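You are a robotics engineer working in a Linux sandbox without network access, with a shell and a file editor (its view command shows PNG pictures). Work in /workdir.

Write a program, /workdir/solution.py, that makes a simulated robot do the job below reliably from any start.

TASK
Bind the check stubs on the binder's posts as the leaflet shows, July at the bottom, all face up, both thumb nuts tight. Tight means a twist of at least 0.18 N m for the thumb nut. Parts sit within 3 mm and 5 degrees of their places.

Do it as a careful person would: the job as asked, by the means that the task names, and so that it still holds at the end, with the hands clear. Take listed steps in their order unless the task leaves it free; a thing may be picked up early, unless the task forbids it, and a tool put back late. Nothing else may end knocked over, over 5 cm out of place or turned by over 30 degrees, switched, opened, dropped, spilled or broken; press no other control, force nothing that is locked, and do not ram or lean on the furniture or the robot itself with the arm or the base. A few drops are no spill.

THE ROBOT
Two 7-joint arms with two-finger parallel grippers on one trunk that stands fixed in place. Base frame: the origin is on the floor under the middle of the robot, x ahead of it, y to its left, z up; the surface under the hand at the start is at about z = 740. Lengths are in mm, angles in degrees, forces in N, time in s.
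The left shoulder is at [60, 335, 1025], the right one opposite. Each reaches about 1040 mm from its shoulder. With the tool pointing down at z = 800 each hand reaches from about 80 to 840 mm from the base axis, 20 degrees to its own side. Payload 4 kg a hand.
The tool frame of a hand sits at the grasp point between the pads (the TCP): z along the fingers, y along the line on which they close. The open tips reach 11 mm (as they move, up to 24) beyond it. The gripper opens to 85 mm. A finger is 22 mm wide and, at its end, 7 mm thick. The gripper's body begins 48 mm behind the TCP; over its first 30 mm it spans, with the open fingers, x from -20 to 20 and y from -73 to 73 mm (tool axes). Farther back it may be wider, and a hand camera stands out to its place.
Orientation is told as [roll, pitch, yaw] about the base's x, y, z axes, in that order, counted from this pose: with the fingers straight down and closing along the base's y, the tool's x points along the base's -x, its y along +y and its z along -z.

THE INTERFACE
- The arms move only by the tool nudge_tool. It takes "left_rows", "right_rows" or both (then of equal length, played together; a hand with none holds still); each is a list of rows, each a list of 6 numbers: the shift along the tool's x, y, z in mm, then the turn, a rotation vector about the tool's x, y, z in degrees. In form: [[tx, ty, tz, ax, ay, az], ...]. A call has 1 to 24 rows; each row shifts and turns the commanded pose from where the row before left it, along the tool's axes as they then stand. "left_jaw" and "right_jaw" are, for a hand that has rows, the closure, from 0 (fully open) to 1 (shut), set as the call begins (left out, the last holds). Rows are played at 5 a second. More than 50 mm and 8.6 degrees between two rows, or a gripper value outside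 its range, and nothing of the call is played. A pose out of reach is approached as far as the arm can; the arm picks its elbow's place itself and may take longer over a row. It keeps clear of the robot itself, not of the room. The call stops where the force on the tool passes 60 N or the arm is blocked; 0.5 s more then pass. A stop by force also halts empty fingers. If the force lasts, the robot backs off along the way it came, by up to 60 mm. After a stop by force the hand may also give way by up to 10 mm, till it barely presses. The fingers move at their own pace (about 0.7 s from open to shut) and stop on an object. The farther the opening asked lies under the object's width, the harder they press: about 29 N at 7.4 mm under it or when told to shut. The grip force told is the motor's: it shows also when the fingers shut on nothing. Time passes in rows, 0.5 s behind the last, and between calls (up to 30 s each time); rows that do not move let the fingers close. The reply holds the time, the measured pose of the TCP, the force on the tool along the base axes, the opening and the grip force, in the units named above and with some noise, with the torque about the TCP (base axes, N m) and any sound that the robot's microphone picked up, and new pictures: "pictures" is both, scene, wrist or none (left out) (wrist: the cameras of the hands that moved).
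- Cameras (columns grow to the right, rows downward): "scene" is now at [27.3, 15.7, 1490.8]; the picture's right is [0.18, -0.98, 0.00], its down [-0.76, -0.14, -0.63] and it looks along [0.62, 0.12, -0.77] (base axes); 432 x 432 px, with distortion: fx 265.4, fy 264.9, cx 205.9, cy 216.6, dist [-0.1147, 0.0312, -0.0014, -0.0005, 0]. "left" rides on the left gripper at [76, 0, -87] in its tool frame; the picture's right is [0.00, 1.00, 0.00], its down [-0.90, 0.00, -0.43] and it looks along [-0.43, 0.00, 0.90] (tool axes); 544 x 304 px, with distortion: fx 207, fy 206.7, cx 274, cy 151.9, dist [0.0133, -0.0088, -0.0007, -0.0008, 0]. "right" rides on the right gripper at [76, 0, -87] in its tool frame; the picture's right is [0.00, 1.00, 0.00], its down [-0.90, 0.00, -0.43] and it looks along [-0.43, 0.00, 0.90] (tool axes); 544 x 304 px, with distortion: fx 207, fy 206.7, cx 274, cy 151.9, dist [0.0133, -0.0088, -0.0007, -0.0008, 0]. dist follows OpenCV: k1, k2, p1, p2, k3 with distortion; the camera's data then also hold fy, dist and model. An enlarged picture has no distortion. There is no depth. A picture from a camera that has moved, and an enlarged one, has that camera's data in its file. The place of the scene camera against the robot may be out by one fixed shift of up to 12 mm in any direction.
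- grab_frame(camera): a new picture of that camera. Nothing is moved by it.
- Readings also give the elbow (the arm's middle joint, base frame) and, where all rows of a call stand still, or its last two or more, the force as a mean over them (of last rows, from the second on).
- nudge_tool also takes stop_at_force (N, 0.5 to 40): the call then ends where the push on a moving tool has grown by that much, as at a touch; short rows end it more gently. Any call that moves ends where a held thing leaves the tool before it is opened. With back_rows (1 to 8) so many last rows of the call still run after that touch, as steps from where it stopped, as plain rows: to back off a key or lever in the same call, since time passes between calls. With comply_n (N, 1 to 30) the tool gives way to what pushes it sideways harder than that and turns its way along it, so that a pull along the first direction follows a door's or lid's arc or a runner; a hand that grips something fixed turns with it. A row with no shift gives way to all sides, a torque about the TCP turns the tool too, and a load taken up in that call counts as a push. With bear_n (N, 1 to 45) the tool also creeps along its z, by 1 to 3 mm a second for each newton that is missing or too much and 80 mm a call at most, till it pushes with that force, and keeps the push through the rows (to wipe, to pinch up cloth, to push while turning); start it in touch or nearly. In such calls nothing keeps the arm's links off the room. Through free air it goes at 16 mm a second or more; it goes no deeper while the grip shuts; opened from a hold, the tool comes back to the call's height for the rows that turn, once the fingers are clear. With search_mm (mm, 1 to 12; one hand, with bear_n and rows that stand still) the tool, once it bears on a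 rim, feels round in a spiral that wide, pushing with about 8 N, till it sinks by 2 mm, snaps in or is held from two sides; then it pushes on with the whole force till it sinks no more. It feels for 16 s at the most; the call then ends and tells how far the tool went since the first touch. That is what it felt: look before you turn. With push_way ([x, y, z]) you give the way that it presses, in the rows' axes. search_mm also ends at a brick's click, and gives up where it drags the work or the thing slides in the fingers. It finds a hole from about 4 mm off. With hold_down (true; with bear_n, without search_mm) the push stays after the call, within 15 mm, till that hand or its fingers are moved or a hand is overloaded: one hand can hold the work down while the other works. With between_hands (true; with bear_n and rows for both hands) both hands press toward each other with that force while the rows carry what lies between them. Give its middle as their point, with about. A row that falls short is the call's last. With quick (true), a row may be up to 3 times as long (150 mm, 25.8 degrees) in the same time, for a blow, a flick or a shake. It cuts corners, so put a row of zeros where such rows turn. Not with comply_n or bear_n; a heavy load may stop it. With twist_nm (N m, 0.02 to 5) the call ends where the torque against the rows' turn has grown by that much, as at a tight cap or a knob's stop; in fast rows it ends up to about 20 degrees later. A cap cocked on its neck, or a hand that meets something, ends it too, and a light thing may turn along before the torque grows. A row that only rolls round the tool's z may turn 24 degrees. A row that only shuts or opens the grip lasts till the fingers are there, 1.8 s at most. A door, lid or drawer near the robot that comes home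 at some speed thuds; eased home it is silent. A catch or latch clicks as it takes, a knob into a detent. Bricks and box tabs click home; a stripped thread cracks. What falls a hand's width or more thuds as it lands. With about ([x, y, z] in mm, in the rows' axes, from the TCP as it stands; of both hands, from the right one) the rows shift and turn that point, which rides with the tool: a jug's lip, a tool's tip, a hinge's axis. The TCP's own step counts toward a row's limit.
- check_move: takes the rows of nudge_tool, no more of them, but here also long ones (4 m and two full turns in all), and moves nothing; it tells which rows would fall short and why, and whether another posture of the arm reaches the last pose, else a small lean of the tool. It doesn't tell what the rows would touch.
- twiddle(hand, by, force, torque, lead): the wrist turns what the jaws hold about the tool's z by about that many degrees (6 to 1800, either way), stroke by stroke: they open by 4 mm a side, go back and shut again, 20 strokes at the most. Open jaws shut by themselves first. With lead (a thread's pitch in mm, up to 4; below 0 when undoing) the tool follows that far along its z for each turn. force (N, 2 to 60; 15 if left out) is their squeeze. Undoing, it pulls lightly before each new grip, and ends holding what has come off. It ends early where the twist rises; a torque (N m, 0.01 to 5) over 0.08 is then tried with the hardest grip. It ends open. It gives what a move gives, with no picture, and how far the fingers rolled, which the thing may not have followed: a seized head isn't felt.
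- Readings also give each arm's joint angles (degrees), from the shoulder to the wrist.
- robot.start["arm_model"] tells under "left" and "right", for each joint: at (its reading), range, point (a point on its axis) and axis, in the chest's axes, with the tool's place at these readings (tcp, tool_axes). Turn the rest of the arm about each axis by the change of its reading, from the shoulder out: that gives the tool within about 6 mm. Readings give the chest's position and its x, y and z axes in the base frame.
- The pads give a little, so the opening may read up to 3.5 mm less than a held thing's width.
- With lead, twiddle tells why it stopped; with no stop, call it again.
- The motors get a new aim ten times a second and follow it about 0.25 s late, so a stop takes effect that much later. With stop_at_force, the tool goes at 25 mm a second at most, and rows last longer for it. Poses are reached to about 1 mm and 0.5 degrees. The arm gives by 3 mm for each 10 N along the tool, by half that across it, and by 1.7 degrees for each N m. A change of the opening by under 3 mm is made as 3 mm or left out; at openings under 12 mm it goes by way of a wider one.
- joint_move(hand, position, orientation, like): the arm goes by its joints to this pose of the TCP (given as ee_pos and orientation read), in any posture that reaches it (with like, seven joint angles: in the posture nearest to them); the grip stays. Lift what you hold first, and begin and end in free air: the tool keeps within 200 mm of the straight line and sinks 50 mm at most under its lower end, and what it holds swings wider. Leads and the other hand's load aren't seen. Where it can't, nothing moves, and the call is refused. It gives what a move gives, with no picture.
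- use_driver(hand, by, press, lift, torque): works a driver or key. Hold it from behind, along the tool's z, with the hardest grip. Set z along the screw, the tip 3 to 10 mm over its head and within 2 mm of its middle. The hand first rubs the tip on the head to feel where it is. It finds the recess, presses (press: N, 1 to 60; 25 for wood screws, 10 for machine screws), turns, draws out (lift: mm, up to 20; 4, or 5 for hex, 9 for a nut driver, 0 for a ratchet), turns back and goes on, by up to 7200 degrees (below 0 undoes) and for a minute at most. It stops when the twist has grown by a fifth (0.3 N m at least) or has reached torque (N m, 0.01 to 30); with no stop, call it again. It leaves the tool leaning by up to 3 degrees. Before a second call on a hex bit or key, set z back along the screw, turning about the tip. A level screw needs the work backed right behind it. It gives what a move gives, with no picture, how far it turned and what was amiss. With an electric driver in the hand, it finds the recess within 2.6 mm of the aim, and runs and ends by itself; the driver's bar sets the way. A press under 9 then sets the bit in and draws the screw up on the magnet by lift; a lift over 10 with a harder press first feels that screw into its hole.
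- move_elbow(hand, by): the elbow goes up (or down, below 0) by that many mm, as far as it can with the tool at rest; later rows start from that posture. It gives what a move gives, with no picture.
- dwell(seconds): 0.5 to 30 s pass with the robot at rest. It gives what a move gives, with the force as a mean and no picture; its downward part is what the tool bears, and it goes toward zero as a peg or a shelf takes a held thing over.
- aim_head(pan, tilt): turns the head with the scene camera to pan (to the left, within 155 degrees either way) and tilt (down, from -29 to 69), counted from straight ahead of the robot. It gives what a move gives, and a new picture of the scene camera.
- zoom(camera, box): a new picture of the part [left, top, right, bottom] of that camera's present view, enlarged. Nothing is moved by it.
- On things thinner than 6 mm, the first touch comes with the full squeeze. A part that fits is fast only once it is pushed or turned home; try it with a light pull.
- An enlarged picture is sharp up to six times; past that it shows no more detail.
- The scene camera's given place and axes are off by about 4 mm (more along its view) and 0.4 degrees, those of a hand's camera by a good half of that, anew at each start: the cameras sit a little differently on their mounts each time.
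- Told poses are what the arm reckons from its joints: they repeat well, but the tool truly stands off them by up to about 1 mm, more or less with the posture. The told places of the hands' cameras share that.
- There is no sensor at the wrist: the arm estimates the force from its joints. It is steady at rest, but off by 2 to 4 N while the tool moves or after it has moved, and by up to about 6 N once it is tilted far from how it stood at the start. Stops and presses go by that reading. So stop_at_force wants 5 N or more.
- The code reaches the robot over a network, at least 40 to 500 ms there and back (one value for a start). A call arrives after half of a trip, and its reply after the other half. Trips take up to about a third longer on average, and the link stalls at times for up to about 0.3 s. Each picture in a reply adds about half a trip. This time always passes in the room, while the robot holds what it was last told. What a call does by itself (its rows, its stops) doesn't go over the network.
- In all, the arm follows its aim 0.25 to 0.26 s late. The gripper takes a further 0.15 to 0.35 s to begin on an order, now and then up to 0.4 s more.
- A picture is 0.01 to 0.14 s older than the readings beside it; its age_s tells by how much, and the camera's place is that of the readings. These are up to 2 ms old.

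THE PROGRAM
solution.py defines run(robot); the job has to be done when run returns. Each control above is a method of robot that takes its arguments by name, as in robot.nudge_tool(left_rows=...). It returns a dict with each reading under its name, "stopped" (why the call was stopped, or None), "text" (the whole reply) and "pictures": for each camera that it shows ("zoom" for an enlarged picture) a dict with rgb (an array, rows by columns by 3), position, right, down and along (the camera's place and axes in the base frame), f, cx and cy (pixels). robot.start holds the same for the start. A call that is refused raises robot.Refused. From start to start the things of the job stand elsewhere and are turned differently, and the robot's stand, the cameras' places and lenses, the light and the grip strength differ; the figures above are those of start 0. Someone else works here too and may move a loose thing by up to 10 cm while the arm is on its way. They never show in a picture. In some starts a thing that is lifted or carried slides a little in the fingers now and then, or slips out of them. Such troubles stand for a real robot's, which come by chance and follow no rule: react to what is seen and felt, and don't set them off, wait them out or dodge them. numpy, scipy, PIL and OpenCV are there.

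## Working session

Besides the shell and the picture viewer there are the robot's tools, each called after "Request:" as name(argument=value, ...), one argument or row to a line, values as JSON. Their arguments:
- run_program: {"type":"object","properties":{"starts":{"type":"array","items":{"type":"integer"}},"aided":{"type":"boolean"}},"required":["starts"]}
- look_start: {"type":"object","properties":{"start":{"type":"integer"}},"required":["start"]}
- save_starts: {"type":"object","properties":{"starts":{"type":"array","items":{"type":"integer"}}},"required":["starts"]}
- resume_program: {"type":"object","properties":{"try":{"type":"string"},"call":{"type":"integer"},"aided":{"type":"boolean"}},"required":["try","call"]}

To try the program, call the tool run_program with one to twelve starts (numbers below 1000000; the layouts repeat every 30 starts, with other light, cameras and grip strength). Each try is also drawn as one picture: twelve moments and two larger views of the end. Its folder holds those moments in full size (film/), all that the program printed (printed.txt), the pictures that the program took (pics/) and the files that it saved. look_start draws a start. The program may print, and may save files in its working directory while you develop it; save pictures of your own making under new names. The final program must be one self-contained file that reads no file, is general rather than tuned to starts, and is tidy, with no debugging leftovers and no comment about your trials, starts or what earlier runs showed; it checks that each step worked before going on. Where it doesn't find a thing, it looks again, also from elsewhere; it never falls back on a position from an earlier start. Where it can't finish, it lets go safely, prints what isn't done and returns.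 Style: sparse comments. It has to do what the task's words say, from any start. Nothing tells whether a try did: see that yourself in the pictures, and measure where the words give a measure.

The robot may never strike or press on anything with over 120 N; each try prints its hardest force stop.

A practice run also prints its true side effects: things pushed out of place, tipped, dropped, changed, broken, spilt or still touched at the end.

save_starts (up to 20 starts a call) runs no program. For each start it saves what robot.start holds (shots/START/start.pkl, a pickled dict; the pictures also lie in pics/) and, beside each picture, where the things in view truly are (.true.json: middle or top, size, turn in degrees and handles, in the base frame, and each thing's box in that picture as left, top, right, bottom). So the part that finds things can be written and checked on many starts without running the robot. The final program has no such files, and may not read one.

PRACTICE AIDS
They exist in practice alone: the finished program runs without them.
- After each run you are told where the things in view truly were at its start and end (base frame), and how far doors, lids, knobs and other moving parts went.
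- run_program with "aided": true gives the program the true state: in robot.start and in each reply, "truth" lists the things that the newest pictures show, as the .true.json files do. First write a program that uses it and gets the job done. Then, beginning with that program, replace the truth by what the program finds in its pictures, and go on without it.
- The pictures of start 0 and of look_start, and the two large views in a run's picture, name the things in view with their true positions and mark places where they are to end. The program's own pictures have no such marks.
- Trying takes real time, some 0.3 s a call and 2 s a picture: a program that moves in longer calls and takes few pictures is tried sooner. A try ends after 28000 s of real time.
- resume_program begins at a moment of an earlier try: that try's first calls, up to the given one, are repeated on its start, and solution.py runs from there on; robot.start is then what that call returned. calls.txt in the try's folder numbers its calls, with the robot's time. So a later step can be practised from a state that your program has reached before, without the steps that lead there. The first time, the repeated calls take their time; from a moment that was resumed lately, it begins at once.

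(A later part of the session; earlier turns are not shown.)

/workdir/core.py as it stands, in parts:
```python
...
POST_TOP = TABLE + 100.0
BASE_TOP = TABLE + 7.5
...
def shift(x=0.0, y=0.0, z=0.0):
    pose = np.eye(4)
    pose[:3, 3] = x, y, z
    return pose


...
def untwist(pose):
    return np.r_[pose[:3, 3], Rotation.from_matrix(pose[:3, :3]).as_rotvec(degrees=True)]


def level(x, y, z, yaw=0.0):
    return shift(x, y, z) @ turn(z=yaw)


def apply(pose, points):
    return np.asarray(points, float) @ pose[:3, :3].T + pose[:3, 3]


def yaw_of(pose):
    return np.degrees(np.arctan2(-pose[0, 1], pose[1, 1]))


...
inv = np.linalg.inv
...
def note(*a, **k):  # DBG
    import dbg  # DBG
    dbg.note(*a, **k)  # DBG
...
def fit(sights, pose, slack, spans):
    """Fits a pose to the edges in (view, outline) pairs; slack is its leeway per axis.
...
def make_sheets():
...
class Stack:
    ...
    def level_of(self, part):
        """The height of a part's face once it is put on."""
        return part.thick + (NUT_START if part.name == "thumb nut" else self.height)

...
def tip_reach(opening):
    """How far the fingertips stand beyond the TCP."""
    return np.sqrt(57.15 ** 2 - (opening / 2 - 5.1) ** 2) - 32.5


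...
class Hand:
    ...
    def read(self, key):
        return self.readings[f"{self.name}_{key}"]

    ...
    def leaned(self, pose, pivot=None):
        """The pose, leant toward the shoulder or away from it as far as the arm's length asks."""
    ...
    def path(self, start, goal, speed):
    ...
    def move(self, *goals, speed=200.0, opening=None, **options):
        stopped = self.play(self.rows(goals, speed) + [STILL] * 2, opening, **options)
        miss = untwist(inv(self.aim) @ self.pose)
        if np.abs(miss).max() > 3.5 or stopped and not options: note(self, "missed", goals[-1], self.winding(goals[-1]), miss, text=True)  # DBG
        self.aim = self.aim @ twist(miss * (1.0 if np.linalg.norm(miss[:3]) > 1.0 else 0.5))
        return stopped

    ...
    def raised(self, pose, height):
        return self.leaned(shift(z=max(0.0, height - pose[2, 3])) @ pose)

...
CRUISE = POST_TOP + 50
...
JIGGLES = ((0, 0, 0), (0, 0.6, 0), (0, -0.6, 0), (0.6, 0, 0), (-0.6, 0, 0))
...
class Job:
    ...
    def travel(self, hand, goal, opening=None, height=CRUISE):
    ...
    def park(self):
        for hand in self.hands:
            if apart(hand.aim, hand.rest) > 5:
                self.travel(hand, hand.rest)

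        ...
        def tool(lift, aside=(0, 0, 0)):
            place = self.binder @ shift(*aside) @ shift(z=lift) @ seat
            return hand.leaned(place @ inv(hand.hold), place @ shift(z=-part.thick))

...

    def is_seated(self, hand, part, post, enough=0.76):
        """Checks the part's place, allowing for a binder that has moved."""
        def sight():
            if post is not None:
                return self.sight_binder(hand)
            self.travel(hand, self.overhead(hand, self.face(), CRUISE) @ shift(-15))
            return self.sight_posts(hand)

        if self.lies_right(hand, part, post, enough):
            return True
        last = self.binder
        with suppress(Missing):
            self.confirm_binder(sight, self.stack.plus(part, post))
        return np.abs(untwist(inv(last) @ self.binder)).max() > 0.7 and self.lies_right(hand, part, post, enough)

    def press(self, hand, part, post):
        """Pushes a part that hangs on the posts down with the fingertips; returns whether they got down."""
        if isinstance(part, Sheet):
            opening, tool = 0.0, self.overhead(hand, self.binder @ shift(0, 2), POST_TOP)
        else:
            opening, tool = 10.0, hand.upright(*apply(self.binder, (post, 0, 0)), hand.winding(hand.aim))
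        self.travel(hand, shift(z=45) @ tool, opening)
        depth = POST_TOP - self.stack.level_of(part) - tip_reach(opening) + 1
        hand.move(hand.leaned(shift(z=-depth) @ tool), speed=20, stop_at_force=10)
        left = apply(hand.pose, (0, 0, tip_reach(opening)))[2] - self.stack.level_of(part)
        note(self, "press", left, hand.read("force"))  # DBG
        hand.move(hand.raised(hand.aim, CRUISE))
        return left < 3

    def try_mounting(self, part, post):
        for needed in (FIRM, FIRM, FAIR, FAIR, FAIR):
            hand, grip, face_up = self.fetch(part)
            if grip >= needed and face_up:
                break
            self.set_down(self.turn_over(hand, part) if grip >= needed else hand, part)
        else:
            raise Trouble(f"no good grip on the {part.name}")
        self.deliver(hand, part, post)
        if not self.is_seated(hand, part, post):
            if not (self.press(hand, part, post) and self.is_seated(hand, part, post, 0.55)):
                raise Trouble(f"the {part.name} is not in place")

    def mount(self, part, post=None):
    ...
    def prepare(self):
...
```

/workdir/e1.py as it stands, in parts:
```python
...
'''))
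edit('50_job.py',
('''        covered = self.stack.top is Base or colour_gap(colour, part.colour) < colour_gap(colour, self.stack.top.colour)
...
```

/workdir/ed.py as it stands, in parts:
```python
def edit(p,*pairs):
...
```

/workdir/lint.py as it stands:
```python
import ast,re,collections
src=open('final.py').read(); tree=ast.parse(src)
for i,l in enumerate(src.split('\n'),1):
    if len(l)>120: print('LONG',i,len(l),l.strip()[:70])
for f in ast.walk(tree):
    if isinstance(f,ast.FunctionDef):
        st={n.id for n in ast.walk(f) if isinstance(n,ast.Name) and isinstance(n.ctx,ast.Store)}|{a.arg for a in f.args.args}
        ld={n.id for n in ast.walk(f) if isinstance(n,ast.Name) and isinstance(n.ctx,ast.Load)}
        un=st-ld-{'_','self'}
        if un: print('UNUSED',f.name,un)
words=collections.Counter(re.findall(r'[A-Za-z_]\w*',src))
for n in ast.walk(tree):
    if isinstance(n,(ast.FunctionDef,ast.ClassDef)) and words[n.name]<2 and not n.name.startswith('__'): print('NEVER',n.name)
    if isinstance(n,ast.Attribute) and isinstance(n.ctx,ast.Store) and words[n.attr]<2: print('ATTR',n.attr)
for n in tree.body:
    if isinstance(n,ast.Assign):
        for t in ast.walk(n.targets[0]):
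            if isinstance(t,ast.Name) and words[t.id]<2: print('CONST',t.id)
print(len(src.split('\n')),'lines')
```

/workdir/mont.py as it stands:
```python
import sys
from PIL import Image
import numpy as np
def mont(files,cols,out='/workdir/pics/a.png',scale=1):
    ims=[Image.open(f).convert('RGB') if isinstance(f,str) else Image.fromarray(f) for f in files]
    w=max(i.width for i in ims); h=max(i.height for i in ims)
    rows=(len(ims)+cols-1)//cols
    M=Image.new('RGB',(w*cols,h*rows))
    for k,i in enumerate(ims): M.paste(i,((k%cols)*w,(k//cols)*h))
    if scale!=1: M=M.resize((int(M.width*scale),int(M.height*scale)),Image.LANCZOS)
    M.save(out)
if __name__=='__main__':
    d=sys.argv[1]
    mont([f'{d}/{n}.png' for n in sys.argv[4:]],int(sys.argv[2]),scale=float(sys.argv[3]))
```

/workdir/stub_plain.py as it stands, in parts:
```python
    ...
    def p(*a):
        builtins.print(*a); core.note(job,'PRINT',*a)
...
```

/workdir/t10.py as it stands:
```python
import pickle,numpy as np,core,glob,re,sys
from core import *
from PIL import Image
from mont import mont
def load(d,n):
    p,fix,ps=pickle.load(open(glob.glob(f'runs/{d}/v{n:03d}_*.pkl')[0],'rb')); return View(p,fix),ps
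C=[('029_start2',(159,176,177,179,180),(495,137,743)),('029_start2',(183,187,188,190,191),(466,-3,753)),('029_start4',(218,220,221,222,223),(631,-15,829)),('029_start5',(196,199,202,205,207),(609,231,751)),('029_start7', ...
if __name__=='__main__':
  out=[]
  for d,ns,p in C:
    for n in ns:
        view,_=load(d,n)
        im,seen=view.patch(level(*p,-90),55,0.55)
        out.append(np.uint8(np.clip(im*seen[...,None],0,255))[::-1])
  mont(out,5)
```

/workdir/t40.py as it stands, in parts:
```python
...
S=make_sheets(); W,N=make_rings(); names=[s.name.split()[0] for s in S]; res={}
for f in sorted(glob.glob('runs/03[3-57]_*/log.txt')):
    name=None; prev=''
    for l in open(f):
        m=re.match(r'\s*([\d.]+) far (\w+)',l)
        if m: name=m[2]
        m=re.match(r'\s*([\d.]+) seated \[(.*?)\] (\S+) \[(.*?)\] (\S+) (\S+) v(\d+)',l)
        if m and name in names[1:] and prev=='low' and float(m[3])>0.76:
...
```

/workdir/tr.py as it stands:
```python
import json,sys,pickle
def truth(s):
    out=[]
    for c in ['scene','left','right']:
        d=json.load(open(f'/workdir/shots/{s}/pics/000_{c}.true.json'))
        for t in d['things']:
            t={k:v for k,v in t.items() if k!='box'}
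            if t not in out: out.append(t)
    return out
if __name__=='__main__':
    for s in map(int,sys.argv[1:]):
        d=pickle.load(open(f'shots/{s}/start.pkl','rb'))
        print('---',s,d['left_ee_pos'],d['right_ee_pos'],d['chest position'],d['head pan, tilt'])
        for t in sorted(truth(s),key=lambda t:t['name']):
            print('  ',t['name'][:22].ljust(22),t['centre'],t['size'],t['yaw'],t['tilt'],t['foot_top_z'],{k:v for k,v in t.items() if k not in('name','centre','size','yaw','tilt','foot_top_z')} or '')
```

View /workdir/pics/a.png

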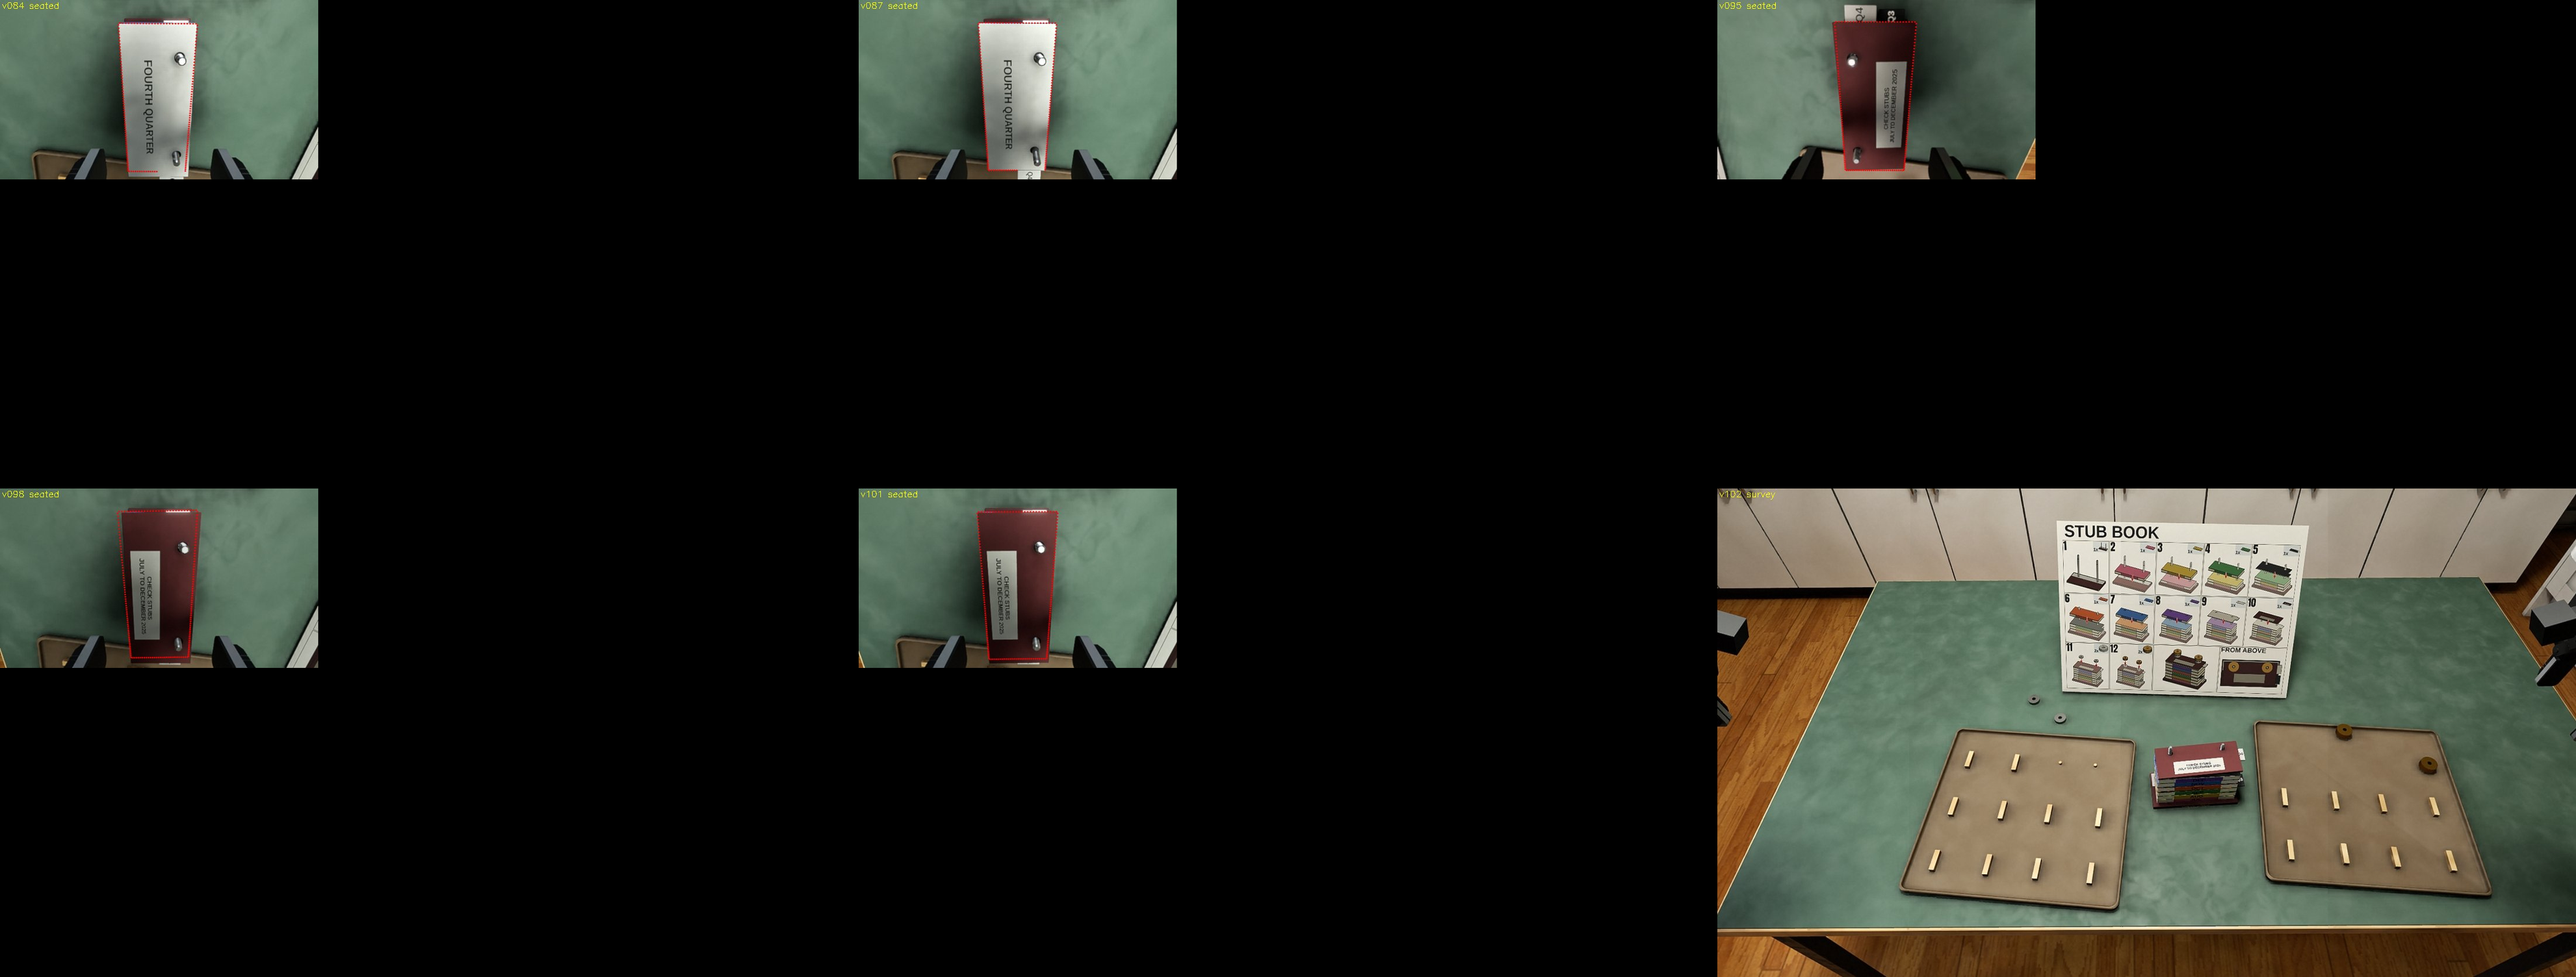

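```bash
cd /workdir && cat > t42.py <<'E'
import pickle,re,glob
from t10 import *
from multiprocessing import Pool
S=make_sheets(); names=[s.name.split()[0] for s in S]; jobs=[]
for f in sorted(glob.glob('runs/03[3-57]_*/log.txt')+glob.glob('runs/04*_*/log.txt')):
    name=None; prev=''
    for l in open(f):
        m=re.match(r'\s*([\d.]+) far (\w+)',l)
        if m: name=m[2]
        m=re.match(r'\s*([\d.]+) seated \[(.*?)\] (\S+) \[(.*?)\] (\S+) (\S+) v(\d+)',l)
        if m and name in names and prev=='low':
            jobs.append((f[5:].split('/')[0],int(m[7]),names.index(name),float(m[3]),m[2]))
        k=l.split()[1]
        if k in('low','TROUBLE','press','seated'): prev=k
def work(j):
    run,n,k,q,off=j
    view,ps=load(run,n); p=ps[0]; top=BASE_TOP+sum(s.thick for s in S[:k+1]); p=level(*p[:2,3],top,yaw_of(p))
    pose,q2=fit([(view,S[k].border)],p,(2,2,2,0,3,2),(4,3,2,1,0.6,0.5))
    d=untwist(inv(p)@pose); ends=apply(pose,[(-40,16,0),(40,16,0)])[:,2]-top
    return j,q2,d,ends
with Pool(8) as P: R=P.map(work,jobs)
pickle.dump(R,open('seat2.pkl','wb'))
for k in range(9):
    r=[x for x in R if x[0][2]==k]
    print(names[k],len(r),'q pct',np.round(np.percentile([x[0][3] for x in r],[5,25,50]),2),'pitch',np.round(np.percentile([abs(x[2][4]) for x in r],[50,90]),2),'z',np.round(np.percentile([x[2][2] for x in r],[10,50,90]),2))
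for j,q2,d,e in R:
    if j[3]<0.85 or abs(d[4])>1.0 or e.max()>2: print(j[:4],'%.2f'%q2,np.round(d[[2,4]],1),np.round(e,1))
E
python3 t42.py
```

```text
July 44 q pct [0.85 0.94 0.96] pitch [0.16 0.43] z [-0.08  0.19  0.62]
August 46 q pct [0.64 0.83 0.92] pitch [1.83 2.75] z [-0.05  2.1   3.5 ]
September 44 q pct [0.83 0.92 0.96] pitch [0.33 0.67] z [0.2  0.48 1.03]
third 33 q pct [0.69 0.77 0.87] pitch [1.53 3.54] z [0.07 1.2  3.65]
October 36 q pct [0.92 0.97 0.99] pitch [0.24 0.55] z [-0.5   0.51  1.  ]
November 35 q pct [0.92 0.96 0.97] pitch [0.21 0.53] z [-1.13  0.35  0.85]
December 34 q pct [0.9  0.95 0.98] pitch [0.18 0.6 ] z [-1.21  0.06  0.48]
fourth 32 q pct [0.63 0.95 0.98] pitch [0.33 2.75] z [-1.37  0.43  1.04]
cover 37 q pct [0.6  0.93 0.98] pitch [0.26 1.06] z [-1.84 -0.68 -0.07]
('033_start23', 36, 1, 0.93) 0.87 [ 2.7 -2.4] [1.  4.4]
('033_start26', 36, 1, 0.97) 0.84 [ 3.2 -2.3] [1.6 4.9]
('033_start26', 58, 3, 0.87) 0.84 [ 0.8 -1. ] [0.1 1.5]
('033_start27', 86, 2, 0.59) 0.98 [0.7 0.5] [1.1 0.3]
('033_start27', 147, 4, 0.92) 0.96 [ 0.2 -1.1] [-0.6  1. ]
('033_start27', 165, 6, 0.91) 0.92 [-0.4 -1.2] [-1.2  0.4]
('033_start28', 45, 1, 0.63) 0.87 [3.4 2.6] [5.2 1.6]
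('033_start31', 65, 1, 0.94) 0.99 [1.8 1.5] [2.8 0.8]
('033_start31', 81, 3, 0.85) 0.88 [4.1 2.5] [5.8 2.3]
('033_start32', 45, 1, 0.94) 0.97 [2.1 1.2] [3.  1.2]
('033_start32', 68, 3, 0.87) 0.89 [3.6 3.8] [6.2 1. ]
('035_start13', 61, 1, 0.92) 0.98 [ 2.1 -1.6] [1.  3.2]
('035_start17', 55, 1, 0.64) 0.85 [ 2.7 -2.6] [0.9 4.5]
('035_start2', 58, 1, 0.81) 0.97 [2.  2.2] [3.6 0.5]
('035_start2', 123, 3, 0.76) 0.79 [3.5 2.9] [5.5 1.5]
('035_start23', 115, 1, 0.76) 0.97 [ 1.7 -1.5] [0.7 2.8]
('035_start27', 51, 1, 0.79) 0.98 [2.7 2.2] [4.3 1.2]
('035_start28', 52, 1, 0.56) 0.83 [3.8 2.8] [5.7 1.8]
('035_start3', 173, 3, 0.9) 0.90 [3.7 3.2] [5.9 1.4]
('035_start5', 57, 1, 0.92) 0.97 [ 1.7 -1.5] [0.7 2.8]
('035_start5', 120, 3, 0.7) 0.91 [ 3.7 -3.9] [1.  6.4]
('035_start8', 82, 1, 0.77) 0.77 [2.8 2.3] [4.4 1.2]
('035_start8', 111, 1, 0.96) 0.82 [ 4.4 -3.2] [2.2 6.7]
('035_start9', 82, 1, 0.84) 0.82 [ 0.2 -0.2] [0.1 0.3]
('035_start9', 360, 8, 0.7) 0.97 [ 2.2 -4.3] [-0.8  5.2]
('037_start13', 64, 1, 0.97) 0.96 [ 3.1 -2.7] [1.2 4.9]
('037_start27', 51, 1, 0.66) 0.95 [4.6 3.3] [6.9 2.3]
('037_start27', 192, 3, 0.77) 0.82 [2.5 1.5] [3.5 1.4]
('037_start28', 52, 1, 0.68) 0.82 [2.5 1.9] [3.8 1.2]
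('037_start28', 134, 3, 0.83) 0.86 [ 3.2 -3.5] [0.8 5.7]
('037_start5', 50, 1, 0.91) 0.98 [ 2.4 -1.2] [1.5 3.2]
('037_start5', 110, 3, 0.67) 0.88 [ 3.7 -4.1] [0.8 6.6]
('037_start8', 52, 0, 0.84) 0.84 [-0.2 -0.4] [-0.5  0.1]
('037_start9', 333, 7, 0.73) 1.00 [4.4 3. ] [6.5 2.4]
('040_start11', 56, 1, 0.89) 0.93 [ 3.2 -2.4] [1.5 4.8]
('040_start11', 220, 3, 0.84) 0.90 [-0.7  1.2] [ 0.2 -1.6]
('040_start13', 53, 1, 0.97) 0.86 [ 2.8 -2.4] [1.1 4.5]
('040_start13', 138, 3, 0.76) 0.91 [ 2.  -2.2] [0.5 3.5]
('040_start17', 55, 1, 0.92) 0.97 [ 2.9 -2.7] [1.  4.8]
('040_start17', 123, 3, 0.75) 0.88 [ 2.1 -1.9] [0.7 3.4]
('040_start20', 119, 3, 0.88) 0.84 [ 1.2 -1.7] [-0.   2.4]
('040_start23', 154, 2, 0.73) 0.98 [ 0.4 -0.3] [0.1 0.6]
('040_start27', 50, 1, 0.78) 0.87 [3.  2.7] [4.9 1.2]
('040_start27', 67, 1, 0.83) 0.96 [1.8 1.2] [2.7 1. ]
('040_start27', 233, 3, 0.79) 0.81 [-1.5 -0.6] [-1.8 -1.1]
('040_start5', 110, 3, 0.87) 0.90 [ 1.6 -1.9] [0.3 3. ]
('040_start5', 287, 6, 0.64) 0.63 [-6.3  4.7] [-3.  -9.6]
('040_start5', 328, 7, 0.62) 0.62 [-4.4  5.8] [-0.3 -8.4]
('040_start5', 353, 7, 0.61) 0.99 [3.4 6.4] [ 7.8 -1.1]
('040_start5', 386, 8, 0.61) 0.65 [-1.4 -1.2] [-2.2 -0.5]
('040_start5', 407, 8, 0.37) 0.63 [-6.1  4.6] [-2.9 -9.3]
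('040_start5', 426, 8, 0.64) 0.63 [-0.8  0.2] [-0.6 -0.9]
('040_start5', 445, 8, 0.64) 0.62 [-0.4 -0.5] [-0.8 -0.1]
('040_start5', 464, 8, 0.57) 0.65 [-0.4 -0.6] [-0.9 -0. ]
('040_start8', 60, 1, 0.98) 0.80 [ 3.7 -2.9] [1.7 5.7]
('041_start108', 42, 1, 0.93) 0.99 [ 2.  -1.9] [0.7 3.4]
('041_start109', 36, 1, 0.97) 0.88 [ 2.5 -2. ] [1.1 3.9]
('041_start109', 52, 3, 0.73) 0.90 [ 3.5 -3.1] [1.3 5.6]
('041_start110', 36, 1, 0.95) 0.88 [ 1.6 -1.8] [0.4 2.9]
('041_start110', 52, 3, 0.78) 0.91 [ 2.  -2.9] [0. 4.]
('041_start111', 28, 0, 0.83) 0.74 [6.4 5.4] [10.2  2.7]
('041_start111', 39, 1, 0.96) 0.82 [ 3.  -2.4] [1.3 4.7]
('041_start111', 57, 3, 0.63) 0.87 [ 2.  -2.1] [0.6 3.5]
('041_start112', 84, 7, 0.63) 0.93 [ 5.3 -4.6] [2.1 8.5]
('041_start112', 95, 8, 0.72) 0.91 [ 2.7 -2.8] [0.7 4.6]
('041_start113', 36, 1, 0.96) 0.90 [ 3.1 -2.5] [1.4 4.9]
('041_start113', 52, 3, 0.91) 0.96 [ 0.8 -1. ] [0.1 1.6]
('041_start114', 44, 2, 0.83) 0.95 [ 0.9 -0. ] [0.9 0.9]
('041_start114', 52, 3, 0.75) 0.84 [ 3.4 -2.8] [1.4 5.4]
('041_start115', 52, 3, 0.98) 0.96 [0.6 1.5] [ 1.7 -0.4]
('041_start116', 36, 1, 0.95) 0.97 [ 3.5 -2.7] [1.6 5.5]
('041_start117', 36, 1, 0.75) 0.95 [3.2 2.9] [5.2 1.1]
('041_start117', 55, 3, 0.88) 0.93 [1.  1.4] [2.  0.1]
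('041_start118', 69, 2, 0.95) 0.98 [ 0.3 -1. ] [-0.4  1.1]
('041_start118', 88, 3, 0.79) 0.85 [3.3 3.6] [5.8 0.8]
```

```bash
cd /workdir && for f in runs/03[3-57]_*/log.txt runs/04*_*/log.txt; do awk -v f=$f '/ far /{n=$3} / press /{printf "%s %s %s %s;  ", substr(f,6,11), n, $3, $6}' $f; done; echo; grep -h " caught " runs/03[3-57]_*/log.txt runs/04*_*/log.txt | cut -c1-100 | head -20
```

```text
033_start27 September -0.02 5.30];  033_start27 washer 1.35 10.7];  033_start28 August -0.02 0.90];  035_start17 August -0.12 4.90];  035_start2/ third -0.22 4.70];  035_start23 August -0.12 2.00];  035_start28 August 0.28 -1.90];  035_start5/ third -0.12 4.90];  035_start8/ August 0.08 2.50];  035_start9/ cover 3.78 1.00];  037_start13 thumb -0.95 -1.00];  037_start27 August -0.02 3.80];  037_start28 August -0.02 -0.40];  037_start5/ third -0.22 3.60];  037_start9/ fourth -0.02 4.30];  040_start17 third -1.02 4.70];  040_start23 September -0.32 1.10];  040_start27 August 0.18 1.80];  040_start5/ December -0.72 1.50];  040_start5/ fourth -1.32 1.20];  040_start5/ fourth -1.12 -0.20];  040_start5/ cover -0.62 0.30];  040_start5/ cover -1.32 0.70];  040_start5/ cover -0.52 -0.20];  040_start5/ cover -0.52 1.00];  040_start5/ cover -1.72 0.60];  040_start5/ washer -1.15 1.30];  040_start5/ washer -1.15 0.70];  041_start10 third 0.18 3.10];  041_start11 third 0.28 1.70];  041_start11 fourth 3.48 0.90];  041_start11 cover 4.18 7.10];  041_start11 third -0.22 3.00];  041_start11 August -0.02 2.90];  
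 130.0 caught -17.6 [0 0.60 0] [0.95 -0.26 -0.01 0.00 -0.10 0.09] 
 327.6 caught -16.5 [0 0.60 0] [0.77 -0.72 0.00 0.00 0.00 -0.22] 
1607.3 caught -15.3 [0 0.60 0] [0.02 -0.56 0.00 0.00 -0.00 -0.11] 
1610.7 caught -15.2 [0 -0.60 0] [-0.19 0.34 -0.00 0.00 -0.00 -0.11] 
1613.8 caught -15.3 [0.60 0 0] [0.32 -0.66 -0.01 0.00 -0.10 -0.11] 
1617.2 caught -15.3 [-0.60 0 0] [-0.28 -0.46 0.01 -0.10 0.10 -0.11] 
1292.5 caught -16.7 [0 0.60 0] [-0.20 -0.93 0.00 0.10 0.00 0.13] 
 339.4 caught -17.0 [0 0.60 0] [0.91 0.78 -0.01 0.00 0.00 0.05] 
 528.8 caught -17.1 [0 0.60 0] [0.22 -0.65 0.00 0.00 0.00 0.28] 
 579.3 caught -18.0 [0 0.60 0] [-0.19 -0.68 0.00 0.00 -0.00 -0.22] 
 582.5 caught -31.3 [0 -0.60 0] [-0.17 -0.54 0.01 -0.10 -0.60 0.19] 
 177.8 caught -16.0 [0 0.60 0] [0.57 0.81 -0.00 -0.01 0.10 0.16] 
 660.5 caught -16.6 [0 0.60 0] [-0.69 0.36 0.00 -0.00 -0.00 0.09] 
 307.7 caught -16.1 [0 0.60 0] [0.55 0.41 -0.00 -0.00 -0.10 -0.27] 
 310.2 caught -16.0 [0 -0.60 0] [0.42 0.80 -0.00 -0.10 -0.00 0.23] 
 428.4 caught -17.6 [0 0.60 0] [0.23 0.54 0.03 -0.00 -0.10 0.13] 
1017.3 caught -16.9 [0 0.60 0] [-0.56 -0.15 -0.02 0.01 0.00 -0.26] 
1785.7 caught -15.9 [0 0.60 0] [-0.22 -0.70 -0.00 -0.10 -0.00 0.01] 
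1788.7 caught -16.3 [0 -0.60 0] [-0.47 0.41 0.03 -0.10 0.10 -0.09] 
1325.8 caught -16.1 [0 0.60 0] [-0.33 -0.40 -0.00 -0.00 0.00 -0.18] 
```

```bash
cd /workdir && python3 - <<'E'
from ed import edit
edit('50_job.py',('''    def is_seated(self, hand, part, post, enough=0.76):
        """Checks the part's place, allowing for a binder that has moved."""
''','''    def is_seated(self, hand, part, post, pressed=False):
        """Checks the part's place, allowing for a binder that has moved."""
        # The last sheets lie where the thread ends, and can hang there almost level.
        enough = 0.55 if pressed else 0.86 if part in self.sheets[-2:] else 0.76

'''),
("self.is_seated(hand, part, post, 0.55)","self.is_seated(hand, part, post, pressed=True)"),
(('''        self.travel(hand, shift(z=45) @ tool, opening)
''','''    def try_mounting'''),'''        down = self.stack.level_of(part) + tip_reach(opening)
        self.travel(hand, shift(z=45) @ tool, opening)
        hand.move(hand.leaned(shift(z=down - 1 - POST_TOP) @ tool), speed=20, stop_at_force=10)
        note(self, "press", hand.pose[2, 3] - down, hand.read("force"))  # DBG
        if 2 < hand.pose[2, 3] - down < 12:
            hand.move(*(shift(*jiggle) @ hand.aim for jiggle in 3 * np.array(JIGGLES)[::-1]), speed=8, bear_n=5)
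            note(self, "press2", hand.pose[2, 3] - down, hand.read("force"))  # DBG
        left = hand.pose[2, 3] - down
        hand.move(hand.raised(hand.aim, CRUISE))
        return left < 2

'''))
E
python3 build.py && python3 lint.py; sed -n '/def press/,/def try_mounting/p' src/50_job.py; cat > stub_hang.py <<'E'
import sys; sys.path.insert(0,'/workdir')
import core, numpy as np
def run(robot):
    job=core.Job(robot)
    import builtins
    def p(*a):
        builtins.print(*a); core.note(job,'PRINT',*a)
    core.print=p
    lower=core.Job.lower
    rng=np.random.default_rng(int(abs(robot.start['left_ee_pos'][0])*10))
    def my_lower(self,hand,part,tool):
        if part in self.sheets[-2:]:
            a=rng.uniform(0,6.28)
            hand.move(tool(-13,(1.3*np.cos(a),1.3*np.sin(a),0)),speed=25,stop_at_force=8)
        else: lower(self,hand,part,tool)
    core.Job.lower=my_lower
    job.prepare()
    for s in job.sheets: job.mount(s)
    job.park()
E
cp stub_hang.py solution.py
```

```text
UNUSED edges {'view', 'pose'}
UNUSED ways_to_lie {'view'}
1843 lines
    def press(self, hand, part, post):
        """Pushes a part that hangs on the posts down with the fingertips; returns whether they got down."""
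        if isinstance(part, Sheet):
            opening, tool = 0.0, self.overhead(hand, self.binder @ shift(0, 2), POST_TOP)
        else:
            opening, tool = 10.0, hand.upright(*apply(self.binder, (post, 0, 0)), hand.winding(hand.aim))
        down = self.stack.level_of(part) + tip_reach(opening)
        self.travel(hand, shift(z=45) @ tool, opening)
        hand.move(hand.leaned(shift(z=down - 1 - POST_TOP) @ tool), speed=20, stop_at_force=10)
        note(self, "press", hand.pose[2, 3] - down, hand.read("force"))  # DBG
        if 2 < hand.pose[2, 3] - down < 12:
            hand.move(*(shift(*jiggle) @ hand.aim for jiggle in 3 * np.array(JIGGLES)[::-1]), speed=8, bear_n=5)
            note(self, "press2", hand.pose[2, 3] - down, hand.read("force"))  # DBG
        left = hand.pose[2, 3] - down
        hand.move(hand.raised(hand.aim, CRUISE))
        return left < 2

    def try_mounting(self, part, post):
```

Request:
run_program(
  starts=[112,9,48,14,16,7],
  aided=true,
)

```text
start 112: the program ran to its end; ended at 432 s after 253 calls; force stops 0; side effects: none; picture: runs/042_start112/film.png
truly, at the start (base frame, mm): binder back middle [485.0, -91.0, 790.0], turned -86.0 degrees; july stub bundle middle [457.0, -431.0, 757.0], turned -93.0 degrees; august stub bundle middle [363.0, 261.0, 757.0], turned -95.0 degrees; september stub bundle middle [377.0, -270.0, 757.0], turned -97.0 degrees; third quarter divider middle [440.0, 94.0, 753.0], turned -92.0 degrees; october stub bundle middle [455.0, 253.0, 757.0], turned -94.0 degrees; november stub bundle middle [365.0, -423.0, 757.0], turned -96.0 degrees; december stub bundle middle [349.0, 108.0, 757.0], turned -98.0 degrees; fourth quarter divider middle [469.0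, -283.0, 753.0], turned -93.0 degrees; binder cover middle [547.0, 244.0, 754.0], turned -95.0 degrees; post washer middle [637.0, 139.0, 743.0], turned -92.0 degrees; post washer middle [683.0, 191.0, 743.0], turned 45.0 degrees; thumb nut middle [595.0, -364.0, 751.0], turned -155.0 degrees; thumb nut middle [523.0, -486.0, 751.0], turned 116.0 degrees; right stub tray middle [463.0, -357.0, 746.0], turned -95.0 degrees; left stub tray middle [448.0, 173.0, 746.0], turned -95.0 degrees
truly, at the end (base frame, mm): binder back middle [485.0, -91.0, 790.0], turned -86.0 degrees; july stub bundle middle [485.0, -90.0, 753.0], turned -86.0 degrees; august stub bundle middle [484.0, -90.0, 764.0], turned -86.0 degrees; september stub bundle middle [485.0, -90.0, 775.0], turned -86.0 degrees; third quarter divider middle [485.0, -96.0, 782.0], turned -86.0 degrees; october stub bundle middle [485.0, -91.0, 788.0], turned -86.0 degrees; november stub bundle middle [485.0, -90.0, 799.0], turned -86.0 degrees; december stub bundle middle [485.0, -91.0, 810.0], turned -86.0 degrees; fourth quarter divider middle [485.0, -97.0, 817.0], turned -86.0 degrees; binder cover middle [485.0, -91.0, 820.0], turned -86.0 degrees; post washer middle [637.0, 139.0, 743.0], turned -92.0 degrees; post washer middle [683.0, 191.0, 743.0], turned 45.0 degrees; thumb nut middle [595.0, -364.0, 751.0], turned -155.0 degrees; thumb nut middle [523.0, -486.0, 751.0], turned 116.0 degrees; right stub tray middle [463.0, -357.0, 746.0], turned -95.0 degrees; left stub tray middle [448.0, 173.0, 746.0], turned -95.0 degrees

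start 9: the program ran to its end; ended at 696 s after 354 calls; force stops 0; side effects: none; picture: runs/042_start9/film.png
truly, at the start (base frame, mm): binder back middle [479.0, 57.0, 790.0], turned 141.0 degrees; july stub bundle middle [460.0, -324.0, 757.0], turned -94.0 degrees; august stub bundle middle [369.0, 407.0, 757.0], turned -93.0 degrees; september stub bundle middle [384.0, -162.0, 757.0], turned -98.0 degrees; third quarter divider middle [454.0, 243.0, 753.0], turned -90.0 degrees; october stub bundle middle [461.0, 403.0, 757.0], turned -92.0 degrees; november stub bundle middle [368.0, -315.0, 757.0], turned -97.0 degrees; december stub bundle middle [362.0, 253.0, 757.0], turned -96.0 degrees; fourth quarter divider middle [475.0, -177.0, 753.0], turned -94.0 degrees; binder cover middle [553.0, 399.0, 754.0], turned -93.0 degrees; post washer middle [763.0, 290.0, 743.0], turned -108.0 degrees; post washer middle [644.0, 231.0, 743.0], turned 102.0 degrees; thumb nut middle [592.0, -162.0, 751.0], turned 20.0 degrees; thumb nut middle [561.0, -245.0, 751.0], turned -73.0 degrees; left stub tray middle [458.0, 323.0, 746.0], turned -93.0 degrees; right stub tray middle [467.0, -251.0, 746.0], turned -96.0 degrees
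truly, at the end (base frame, mm): binder back middle [478.0, 57.0, 790.0], turned 141.0 degrees; july stub bundle middle [477.0, 57.0, 753.0], turned 141.0 degrees; august stub bundle middle [478.0, 57.0, 764.0], turned 141.0 degrees; september stub bundle middle [478.0, 57.0, 775.0], turned 141.0 degrees; third quarter divider middle [473.0, 61.0, 782.0], turned 141.0 degrees; october stub bundle middle [479.0, 57.0, 788.0], turned 141.0 degrees; november stub bundle middle [477.0, 57.0, 799.0], turned 141.0 degrees; december stub bundle middle [478.0, 57.0, 810.0], turned 141.0 degrees; fourth quarter divider middle [473.0, 61.0, 817.0], turned 141.0 degrees; binder cover middle [478.0, 56.0, 820.0], turned 141.0 degrees; post washer middle [644.0, 231.0, 743.0], turned 102.0 degrees; thumb nut middle [592.0, -162.0, 751.0], turned 20.0 degrees; thumb nut middle [561.0, -245.0, 751.0], turned -73.0 degrees; left stub tray middle [458.0, 323.0, 746.0], turned -93.0 degrees; right stub tray middle [467.0, -251.0, 746.0], turned -96.0 degrees
Trying again: the August stubs slipped out
Trying again: stopped in row 6 (left hand): the held thing left the tool; the commanded pose is now the measured one
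Trying again: the October stubs slipped out

start 48: the program ran to its end; ended at 504 s after 311 calls; force stops 0; side effects: none; picture: runs/042_start48/film.png
truly, at the start (base frame, mm): binder back middle [665.0, -1.0, 790.0], turned -74.0 degrees; july stub bundle middle [607.0, -358.0, 757.0], turned -93.0 degrees; august stub bundle middle [528.0, 350.0, 757.0], turned -90.0 degrees; september stub bundle middle [527.0, -197.0, 757.0], turned -97.0 degrees; third quarter divider middle [620.0, 190.0, 753.0], turned -87.0 degrees; october stub bundle middle [620.0, 350.0, 757.0], turned -89.0 degrees; november stub bundle middle [515.0, -350.0, 757.0], turned -96.0 degrees; december stub bundle middle [528.0, 196.0, 757.0], turned -93.0 degrees; fourth quarter divider middle [619.0, -210.0, 753.0], turned -93.0 degrees; binder cover middle [712.0, 350.0, 754.0], turned -90.0 degrees; post washer middle [829.0, 258.0, 743.0], turned -89.0 degrees; post washer middle [723.0, 182.0, 747.0], turned 158.0 degrees; thumb nut middle [707.0, -196.0, 751.0], turned 72.0 degrees; thumb nut middle [669.0, -328.0, 751.0], turned -169.0 degrees; right stub tray middle [612.0, -284.0, 746.0], turned -95.0 degrees; left stub tray middle [620.0, 270.0, 746.0], turned -90.0 degrees
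truly, at the end (base frame, mm): binder back middle [665.0, -1.0, 790.0], turned -74.0 degrees; july stub bundle middle [665.0, 0.0, 753.0], turned -74.0 degrees; august stub bundle middle [664.0, -1.0, 764.0], turned -74.0 degrees; september stub bundle middle [665.0, -1.0, 775.0], turned -74.0 degrees; third quarter divider middle [666.0, -7.0, 782.0], turned -74.0 degrees; october stub bundle middle [665.0, -1.0, 788.0], turned -74.0 degrees; november stub bundle middle [664.0, -1.0, 799.0], turned -74.0 degrees; december stub bundle middle [665.0, -1.0, 810.0], turned -75.0 degrees; fourth quarter divider middle [666.0, -6.0, 817.0], turned -74.0 degrees; binder cover middle [665.0, -1.0, 820.0], turned -75.0 degrees; thumb nut middle [707.0, -196.0, 751.0], turned 72.0 degrees; thumb nut middle [669.0, -328.0, 751.0], turned -169.0 degrees; right stub tray middle [612.0, -284.0, 746.0], turned -95.0 degrees; left stub tray middle [620.0, 270.0, 746.0], turned -90.0 degrees
Trying again: the August stubs slipped out
Trying again: stopped in row 6 (right hand): the held thing left the tool; the commanded pose is now the measured one

start 14: the program ran to its end; ended at 433 s after 254 calls; force stops 0; side effects: none; picture: runs/042_start14/film.png
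truly, at the start (base frame, mm): binder back middle [551.0, 65.0, 790.0], turned 5.0 degrees; july stub bundle middle [567.0, -287.0, 757.0], turned -93.0 degrees; august stub bundle middle [478.0, 400.0, 757.0], turned -90.0 degrees; september stub bundle middle [489.0, -125.0, 757.0], turned -97.0 degrees; third quarter divider middle [570.0, 240.0, 753.0], turned -87.0 degrees; october stub bundle middle [570.0, 400.0, 757.0], turned -89.0 degrees; november stub bundle middle [476.0, -279.0, 757.0], turned -96.0 degrees; december stub bundle middle [478.0, 246.0, 757.0], turned -93.0 degrees; fourth quarter divider middle [580.0, -139.0, 753.0], turned -93.0 degrees; binder cover middle [662.0, 400.0, 754.0], turned -90.0 degrees; post washer middle [733.0, 379.0, 743.0], turned -82.0 degrees; post washer middle [645.0, 198.0, 747.0], turned -164.0 degrees; thumb nut middle [698.0, -125.0, 751.0], turned 19.0 degrees; thumb nut middle [647.0, -253.0, 751.0], turned 141.0 degrees; right stub tray middle [574.0, -213.0, 746.0], turned -95.0 degrees; left stub tray middle [570.0, 320.0, 746.0], turned -90.0 degrees
truly, at the end (base frame, mm): binder back middle [551.0, 65.0, 790.0], turned 5.0 degrees; july stub bundle middle [550.0, 65.0, 753.0], turned 6.0 degrees; august stub bundle middle [550.0, 65.0, 764.0], turned 5.0 degrees; september stub bundle middle [551.0, 65.0, 775.0], turned 5.0 degrees; third quarter divider middle [556.0, 65.0, 782.0], turned 5.0 degrees; october stub bundle middle [551.0, 65.0, 788.0], turned 5.0 degrees; november stub bundle middle [551.0, 65.0, 799.0], turned 5.0 degrees; december stub bundle middle [550.0, 65.0, 810.0], turned 6.0 degrees; fourth quarter divider middle [557.0, 66.0, 817.0], turned 5.0 degrees; binder cover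 middle [551.0, 66.0, 820.0], turned 5.0 degrees; post washer middle [645.0, 198.0, 747.0], turned -164.0 degrees; thumb nut middle [647.0, -253.0, 751.0], turned 141.0 degrees; left stub tray middle [570.0, 320.0, 746.0], turned -90.0 degrees; right stub tray middle [574.0, -213.0, 746.0], turned -95.0 degrees

start 16: the program ran to its end; ended at 676 s after 312 calls; force stops 0; side effects: none; picture: runs/042_start16/film.png
truly, at the start (base frame, mm): binder back middle [570.0, -114.0, 790.0], turned 103.0 degrees; july stub bundle middle [520.0, -444.0, 757.0], turned -88.0 degrees; august stub bundle middle [428.0, 250.0, 757.0], turned -90.0 degrees; september stub bundle middle [428.0, -290.0, 757.0], turned -92.0 degrees; third quarter divider middle [520.0, 90.0, 753.0], turned -87.0 degrees; october stub bundle middle [520.0, 250.0, 757.0], turned -89.0 degrees; november stub bundle middle [428.0, -444.0, 757.0], turned -91.0 degrees; december stub bundle middle [428.0, 96.0, 757.0], turned -93.0 degrees; fourth quarter divider middle [520.0, -296.0, 753.0], turned -88.0 degrees; binder cover middle [612.0, 250.0, 754.0], turned -90.0 degrees; post washer middle [703.0, 200.0, 743.0], turned 49.0 degrees; post washer middle [687.0, 102.0, 743.0], turned 122.0 degrees; thumb nut middle [640.0, -388.0, 751.0], turned -73.0 degrees; thumb nut middle [635.0, -445.0, 751.0], turned 64.0 degrees; right stub tray middle [520.0, -370.0, 746.0], turned -90.0 degrees; left stub tray middle [520.0, 170.0, 746.0], turned -90.0 degrees
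truly, at the end (base frame, mm): binder back middle [570.0, -115.0, 790.0], turned 103.0 degrees; july stub bundle middle [570.0, -115.0, 753.0], turned 103.0 degrees; august stub bundle middle [569.0, -115.0, 764.0], turned 103.0 degrees; september stub bundle middle [570.0, -116.0, 775.0], turned 102.0 degrees; third quarter divider middle [569.0, -109.0, 782.0], turned 103.0 degrees; october stub bundle middle [569.0, -115.0, 788.0], turned 103.0 degrees; november stub bundle middle [569.0, -115.0, 799.0], turned 103.0 degrees; december stub bundle middle [569.0, -115.0, 810.0], turned 102.0 degrees; fourth quarter divider middle [568.0, -109.0, 817.0], turned 103.0 degrees; binder cover middle [570.0, -114.0, 820.0], turned 103.0 degrees; post washer middle [703.0, 200.0, 743.0], turned 49.0 degrees; post washer middle [687.0, 102.0, 743.0], turned 122.0 degrees; thumb nut middle [640.0, -388.0, 751.0], turned -73.0 degrees; thumb nut middle [635.0, -445.0, 751.0], turned 64.0 degrees; right stub tray middle [520.0, -370.0, 746.0], turned -90.0 degrees
Trying again: stopped in row 8 (right hand): the held thing left the tool; the commanded pose is now the measured one

start 7: the program ran to its end; ended at 629 s after 338 calls; force stops 0; side effects: none; picture: runs/042_start7/film.png
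truly, at the start (base frame, mm): binder back middle [533.0, 62.0, 790.0], turned -160.0 degrees; july stub bundle middle [512.0, -273.0, 757.0], turned -89.0 degrees; august stub bundle middle [416.0, 395.0, 757.0], turned -92.0 degrees; september stub bundle middle [422.0, -118.0, 757.0], turned -93.0 degrees; third quarter divider middle [503.0, 232.0, 753.0], turned -89.0 degrees; october stub bundle middle [508.0, 392.0, 757.0], turned -91.0 degrees; november stub bundle middle [420.0, -272.0, 757.0], turned -92.0 degrees; december stub bundle middle [411.0, 241.0, 757.0], turned -95.0 degrees; fourth quarter divider middle [514.0, -125.0, 753.0], turned -89.0 degrees; binder cover middle [600.0, 389.0, 754.0], turned -92.0 degrees; post washer middle [664.0, 226.0, 743.0], turned 109.0 degrees; post washer middle [742.0, 356.0, 743.0], turned 39.0 degrees; thumb nut middle [753.0, -276.0, 747.0], turned 123.0 degrees; thumb nut middle [608.0, -306.0, 751.0], turned 177.0 degrees; right stub tray middle [513.0, -199.0, 746.0], turned -91.0 degrees; left stub tray middle [506.0, 312.0, 746.0], turned -92.0 degrees
truly, at the end (base frame, mm): binder back middle [533.0, 62.0, 790.0], turned -160.0 degrees; july stub bundle middle [533.0, 61.0, 753.0], turned -160.0 degrees; august stub bundle middle [533.0, 62.0, 764.0], turned -160.0 degrees; september stub bundle middle [534.0, 62.0, 775.0], turned -160.0 degrees; third quarter divider middle [528.0, 59.0, 782.0], turned -159.0 degrees; october stub bundle middle [534.0, 62.0, 788.0], turned -160.0 degrees; november stub bundle middle [533.0, 61.0, 799.0], turned -160.0 degrees; december stub bundle middle [533.0, 62.0, 810.0], turned -160.0 degrees; fourth quarter divider middle [527.0, 59.0, 817.0], turned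 -159.0 degrees; binder cover middle [533.0, 62.0, 820.0], turned -159.0 degrees; thumb nut middle [753.0, -276.0, 747.0], turned 123.0 degrees; thumb nut middle [608.0, -306.0, 751.0], turned 177.0 degrees; left stub tray middle [506.0, 312.0, 746.0], turned -92.0 degrees; right stub tray middle [513.0, -199.0, 746.0], turned -91.0 degrees
Trying again: stopped in row 10 (right hand): the held thing left the tool; the commanded pose is now the measured one
Trying again: there was no room to take the November stubs
```

```bash
cd /workdir; for f in runs/042_*/log.txt; do echo $f; awk '/ far (fourth|cover)/{on=1} on && / (low|seated|press|press2) /' $f | cut -c1-70; done
```

```text
runs/042_start112/log.txt
 383.2 low 11.2 [0.40 -0.60 -0.60] 54.1 - 
 387.4 seated [0.04 0.06 0.43 0.00 0.00 0.15] 0.96 [144.6 148.7 140.8]
 422.8 low 9.62 [0.30 -0.60 0.70] 55.9 - 
 426.9 seated [0.13 0.53 0.92 0.00 0.00 0.26] 0.98 [71.8 36.1 35.1] 0.
runs/042_start14/log.txt
 385.0 low 11.3 [-0.70 0.60 0.30] 54.0 - 
 389.3 seated [1.04 0.44 0.57 0.00 0.00 0.41] 0.98 [135.1 139.5 144.7]
 425.1 low 9.39 [-3.30 -1.10 4.30] 56.1 - 
 429.0 seated [0.86 0.71 0.45 0.00 0.00 0.30] 1.00 [84.5 47.2 54.9] 0.
runs/042_start16/log.txt
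 603.8 low 11.2 [-3.30 0.30 1.00] 53.9 - 
 613.8 seated [2.40 0.80 0.82 0.00 0.00 0.18] 0.93 [144.8 148.7 149.4]
 665.4 low 9.84 [-0.40 0.80 3.10] 56.1 - 
 669.9 seated [0.82 0.95 1.19 0.00 0.00 0.13] 0.97 [71.6 39.2 41.0] 0.
runs/042_start48/log.txt
 448.3 low 11.4 [1.30 0.00 1.50] 53.9 - 
 452.2 seated [0.50 0.19 0.23 0.00 0.00 0.19] 0.95 [187.6 187.6 190.8]
 495.4 low 9.68 [-1.30 0.60 0.00] 56.0 - 
 499.4 seated [0.15 0.25 0.53 0.00 0.00 0.54] 0.98 [73.2 40.4 44.9] 0.
runs/042_start7/log.txt
 559.6 low 11.6 [-0.80 -1.70 3.00] 54.0 - 
 563.8 seated [0.50 0.46 0.62 0.00 0.00 0.60] 0.70 [138.1 133.9 134.0]
 573.1 press -0.42 [-0.40 -1.20 3.10] 
 577.3 seated [0.09 0.02 0.40 0.00 0.00 0.33] 0.99 [142.0 137.2 137.2]
 620.2 low 9.72 [-0.80 3.40 0.10] 56.0 - 
 624.4 seated [0.06 0.03 0.69 0.00 0.00 0.43] 0.99 [57.6 33.4 37.8] 0.
runs/042_start9/log.txt
 634.7 low 13.0 [3.50 0.20 3.40] 54.0 - 
 639.2 seated [0.03 0.17 0.01 0.00 0.00 0.08] 0.99 [184.4 179.3 168.9]
 686.9 low 9.53 [-1.40 4.20 2.10] 56.0 - 
 691.4 seated [0.75 0.53 0.97 0.00 0.00 0.03] 0.99 [62.1 28.7 27.3] 0.
```

```bash
cd /workdir && awk '$0 ~ /45[3-6]\./' runs/041_start112/calls.txt | cut -c1-140; grep "calib" runs/041_start112/log.txt; head -3 runs/041_start112/calls.txt | cut -c1-200; cat mock.py | head -30
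```

```text
269 453.6 s nudge_tool
270 453.9 s zoom
271 455.7 s nudge_tool
272 455.9 s zoom
273 456.3 s zoom
  48.9 calib [-1.15 0.50 0.84 0.01 0.08 0.10 500.6 -90.6 -85.9] 8 0.18 
  73.5 calib [-1.00 2.65 -0.57 -0.30 0.00 0.19 502.1 -90.3 -86.3] 8 0.26 
1 4.5 s joint_move
2 17.9 s joint_move
3 19.3 s aim_head
import pickle,numpy as np,core
from core import *
from tr import *
class R:
    class Refused(Exception): pass
def job(s):
    r=R(); r.start=pickle.load(open(f'/workdir/shots/{s%30}/start.pkl','rb'))
    core.note=lambda *a,**k:None
    j=Job(r)
    return j
```

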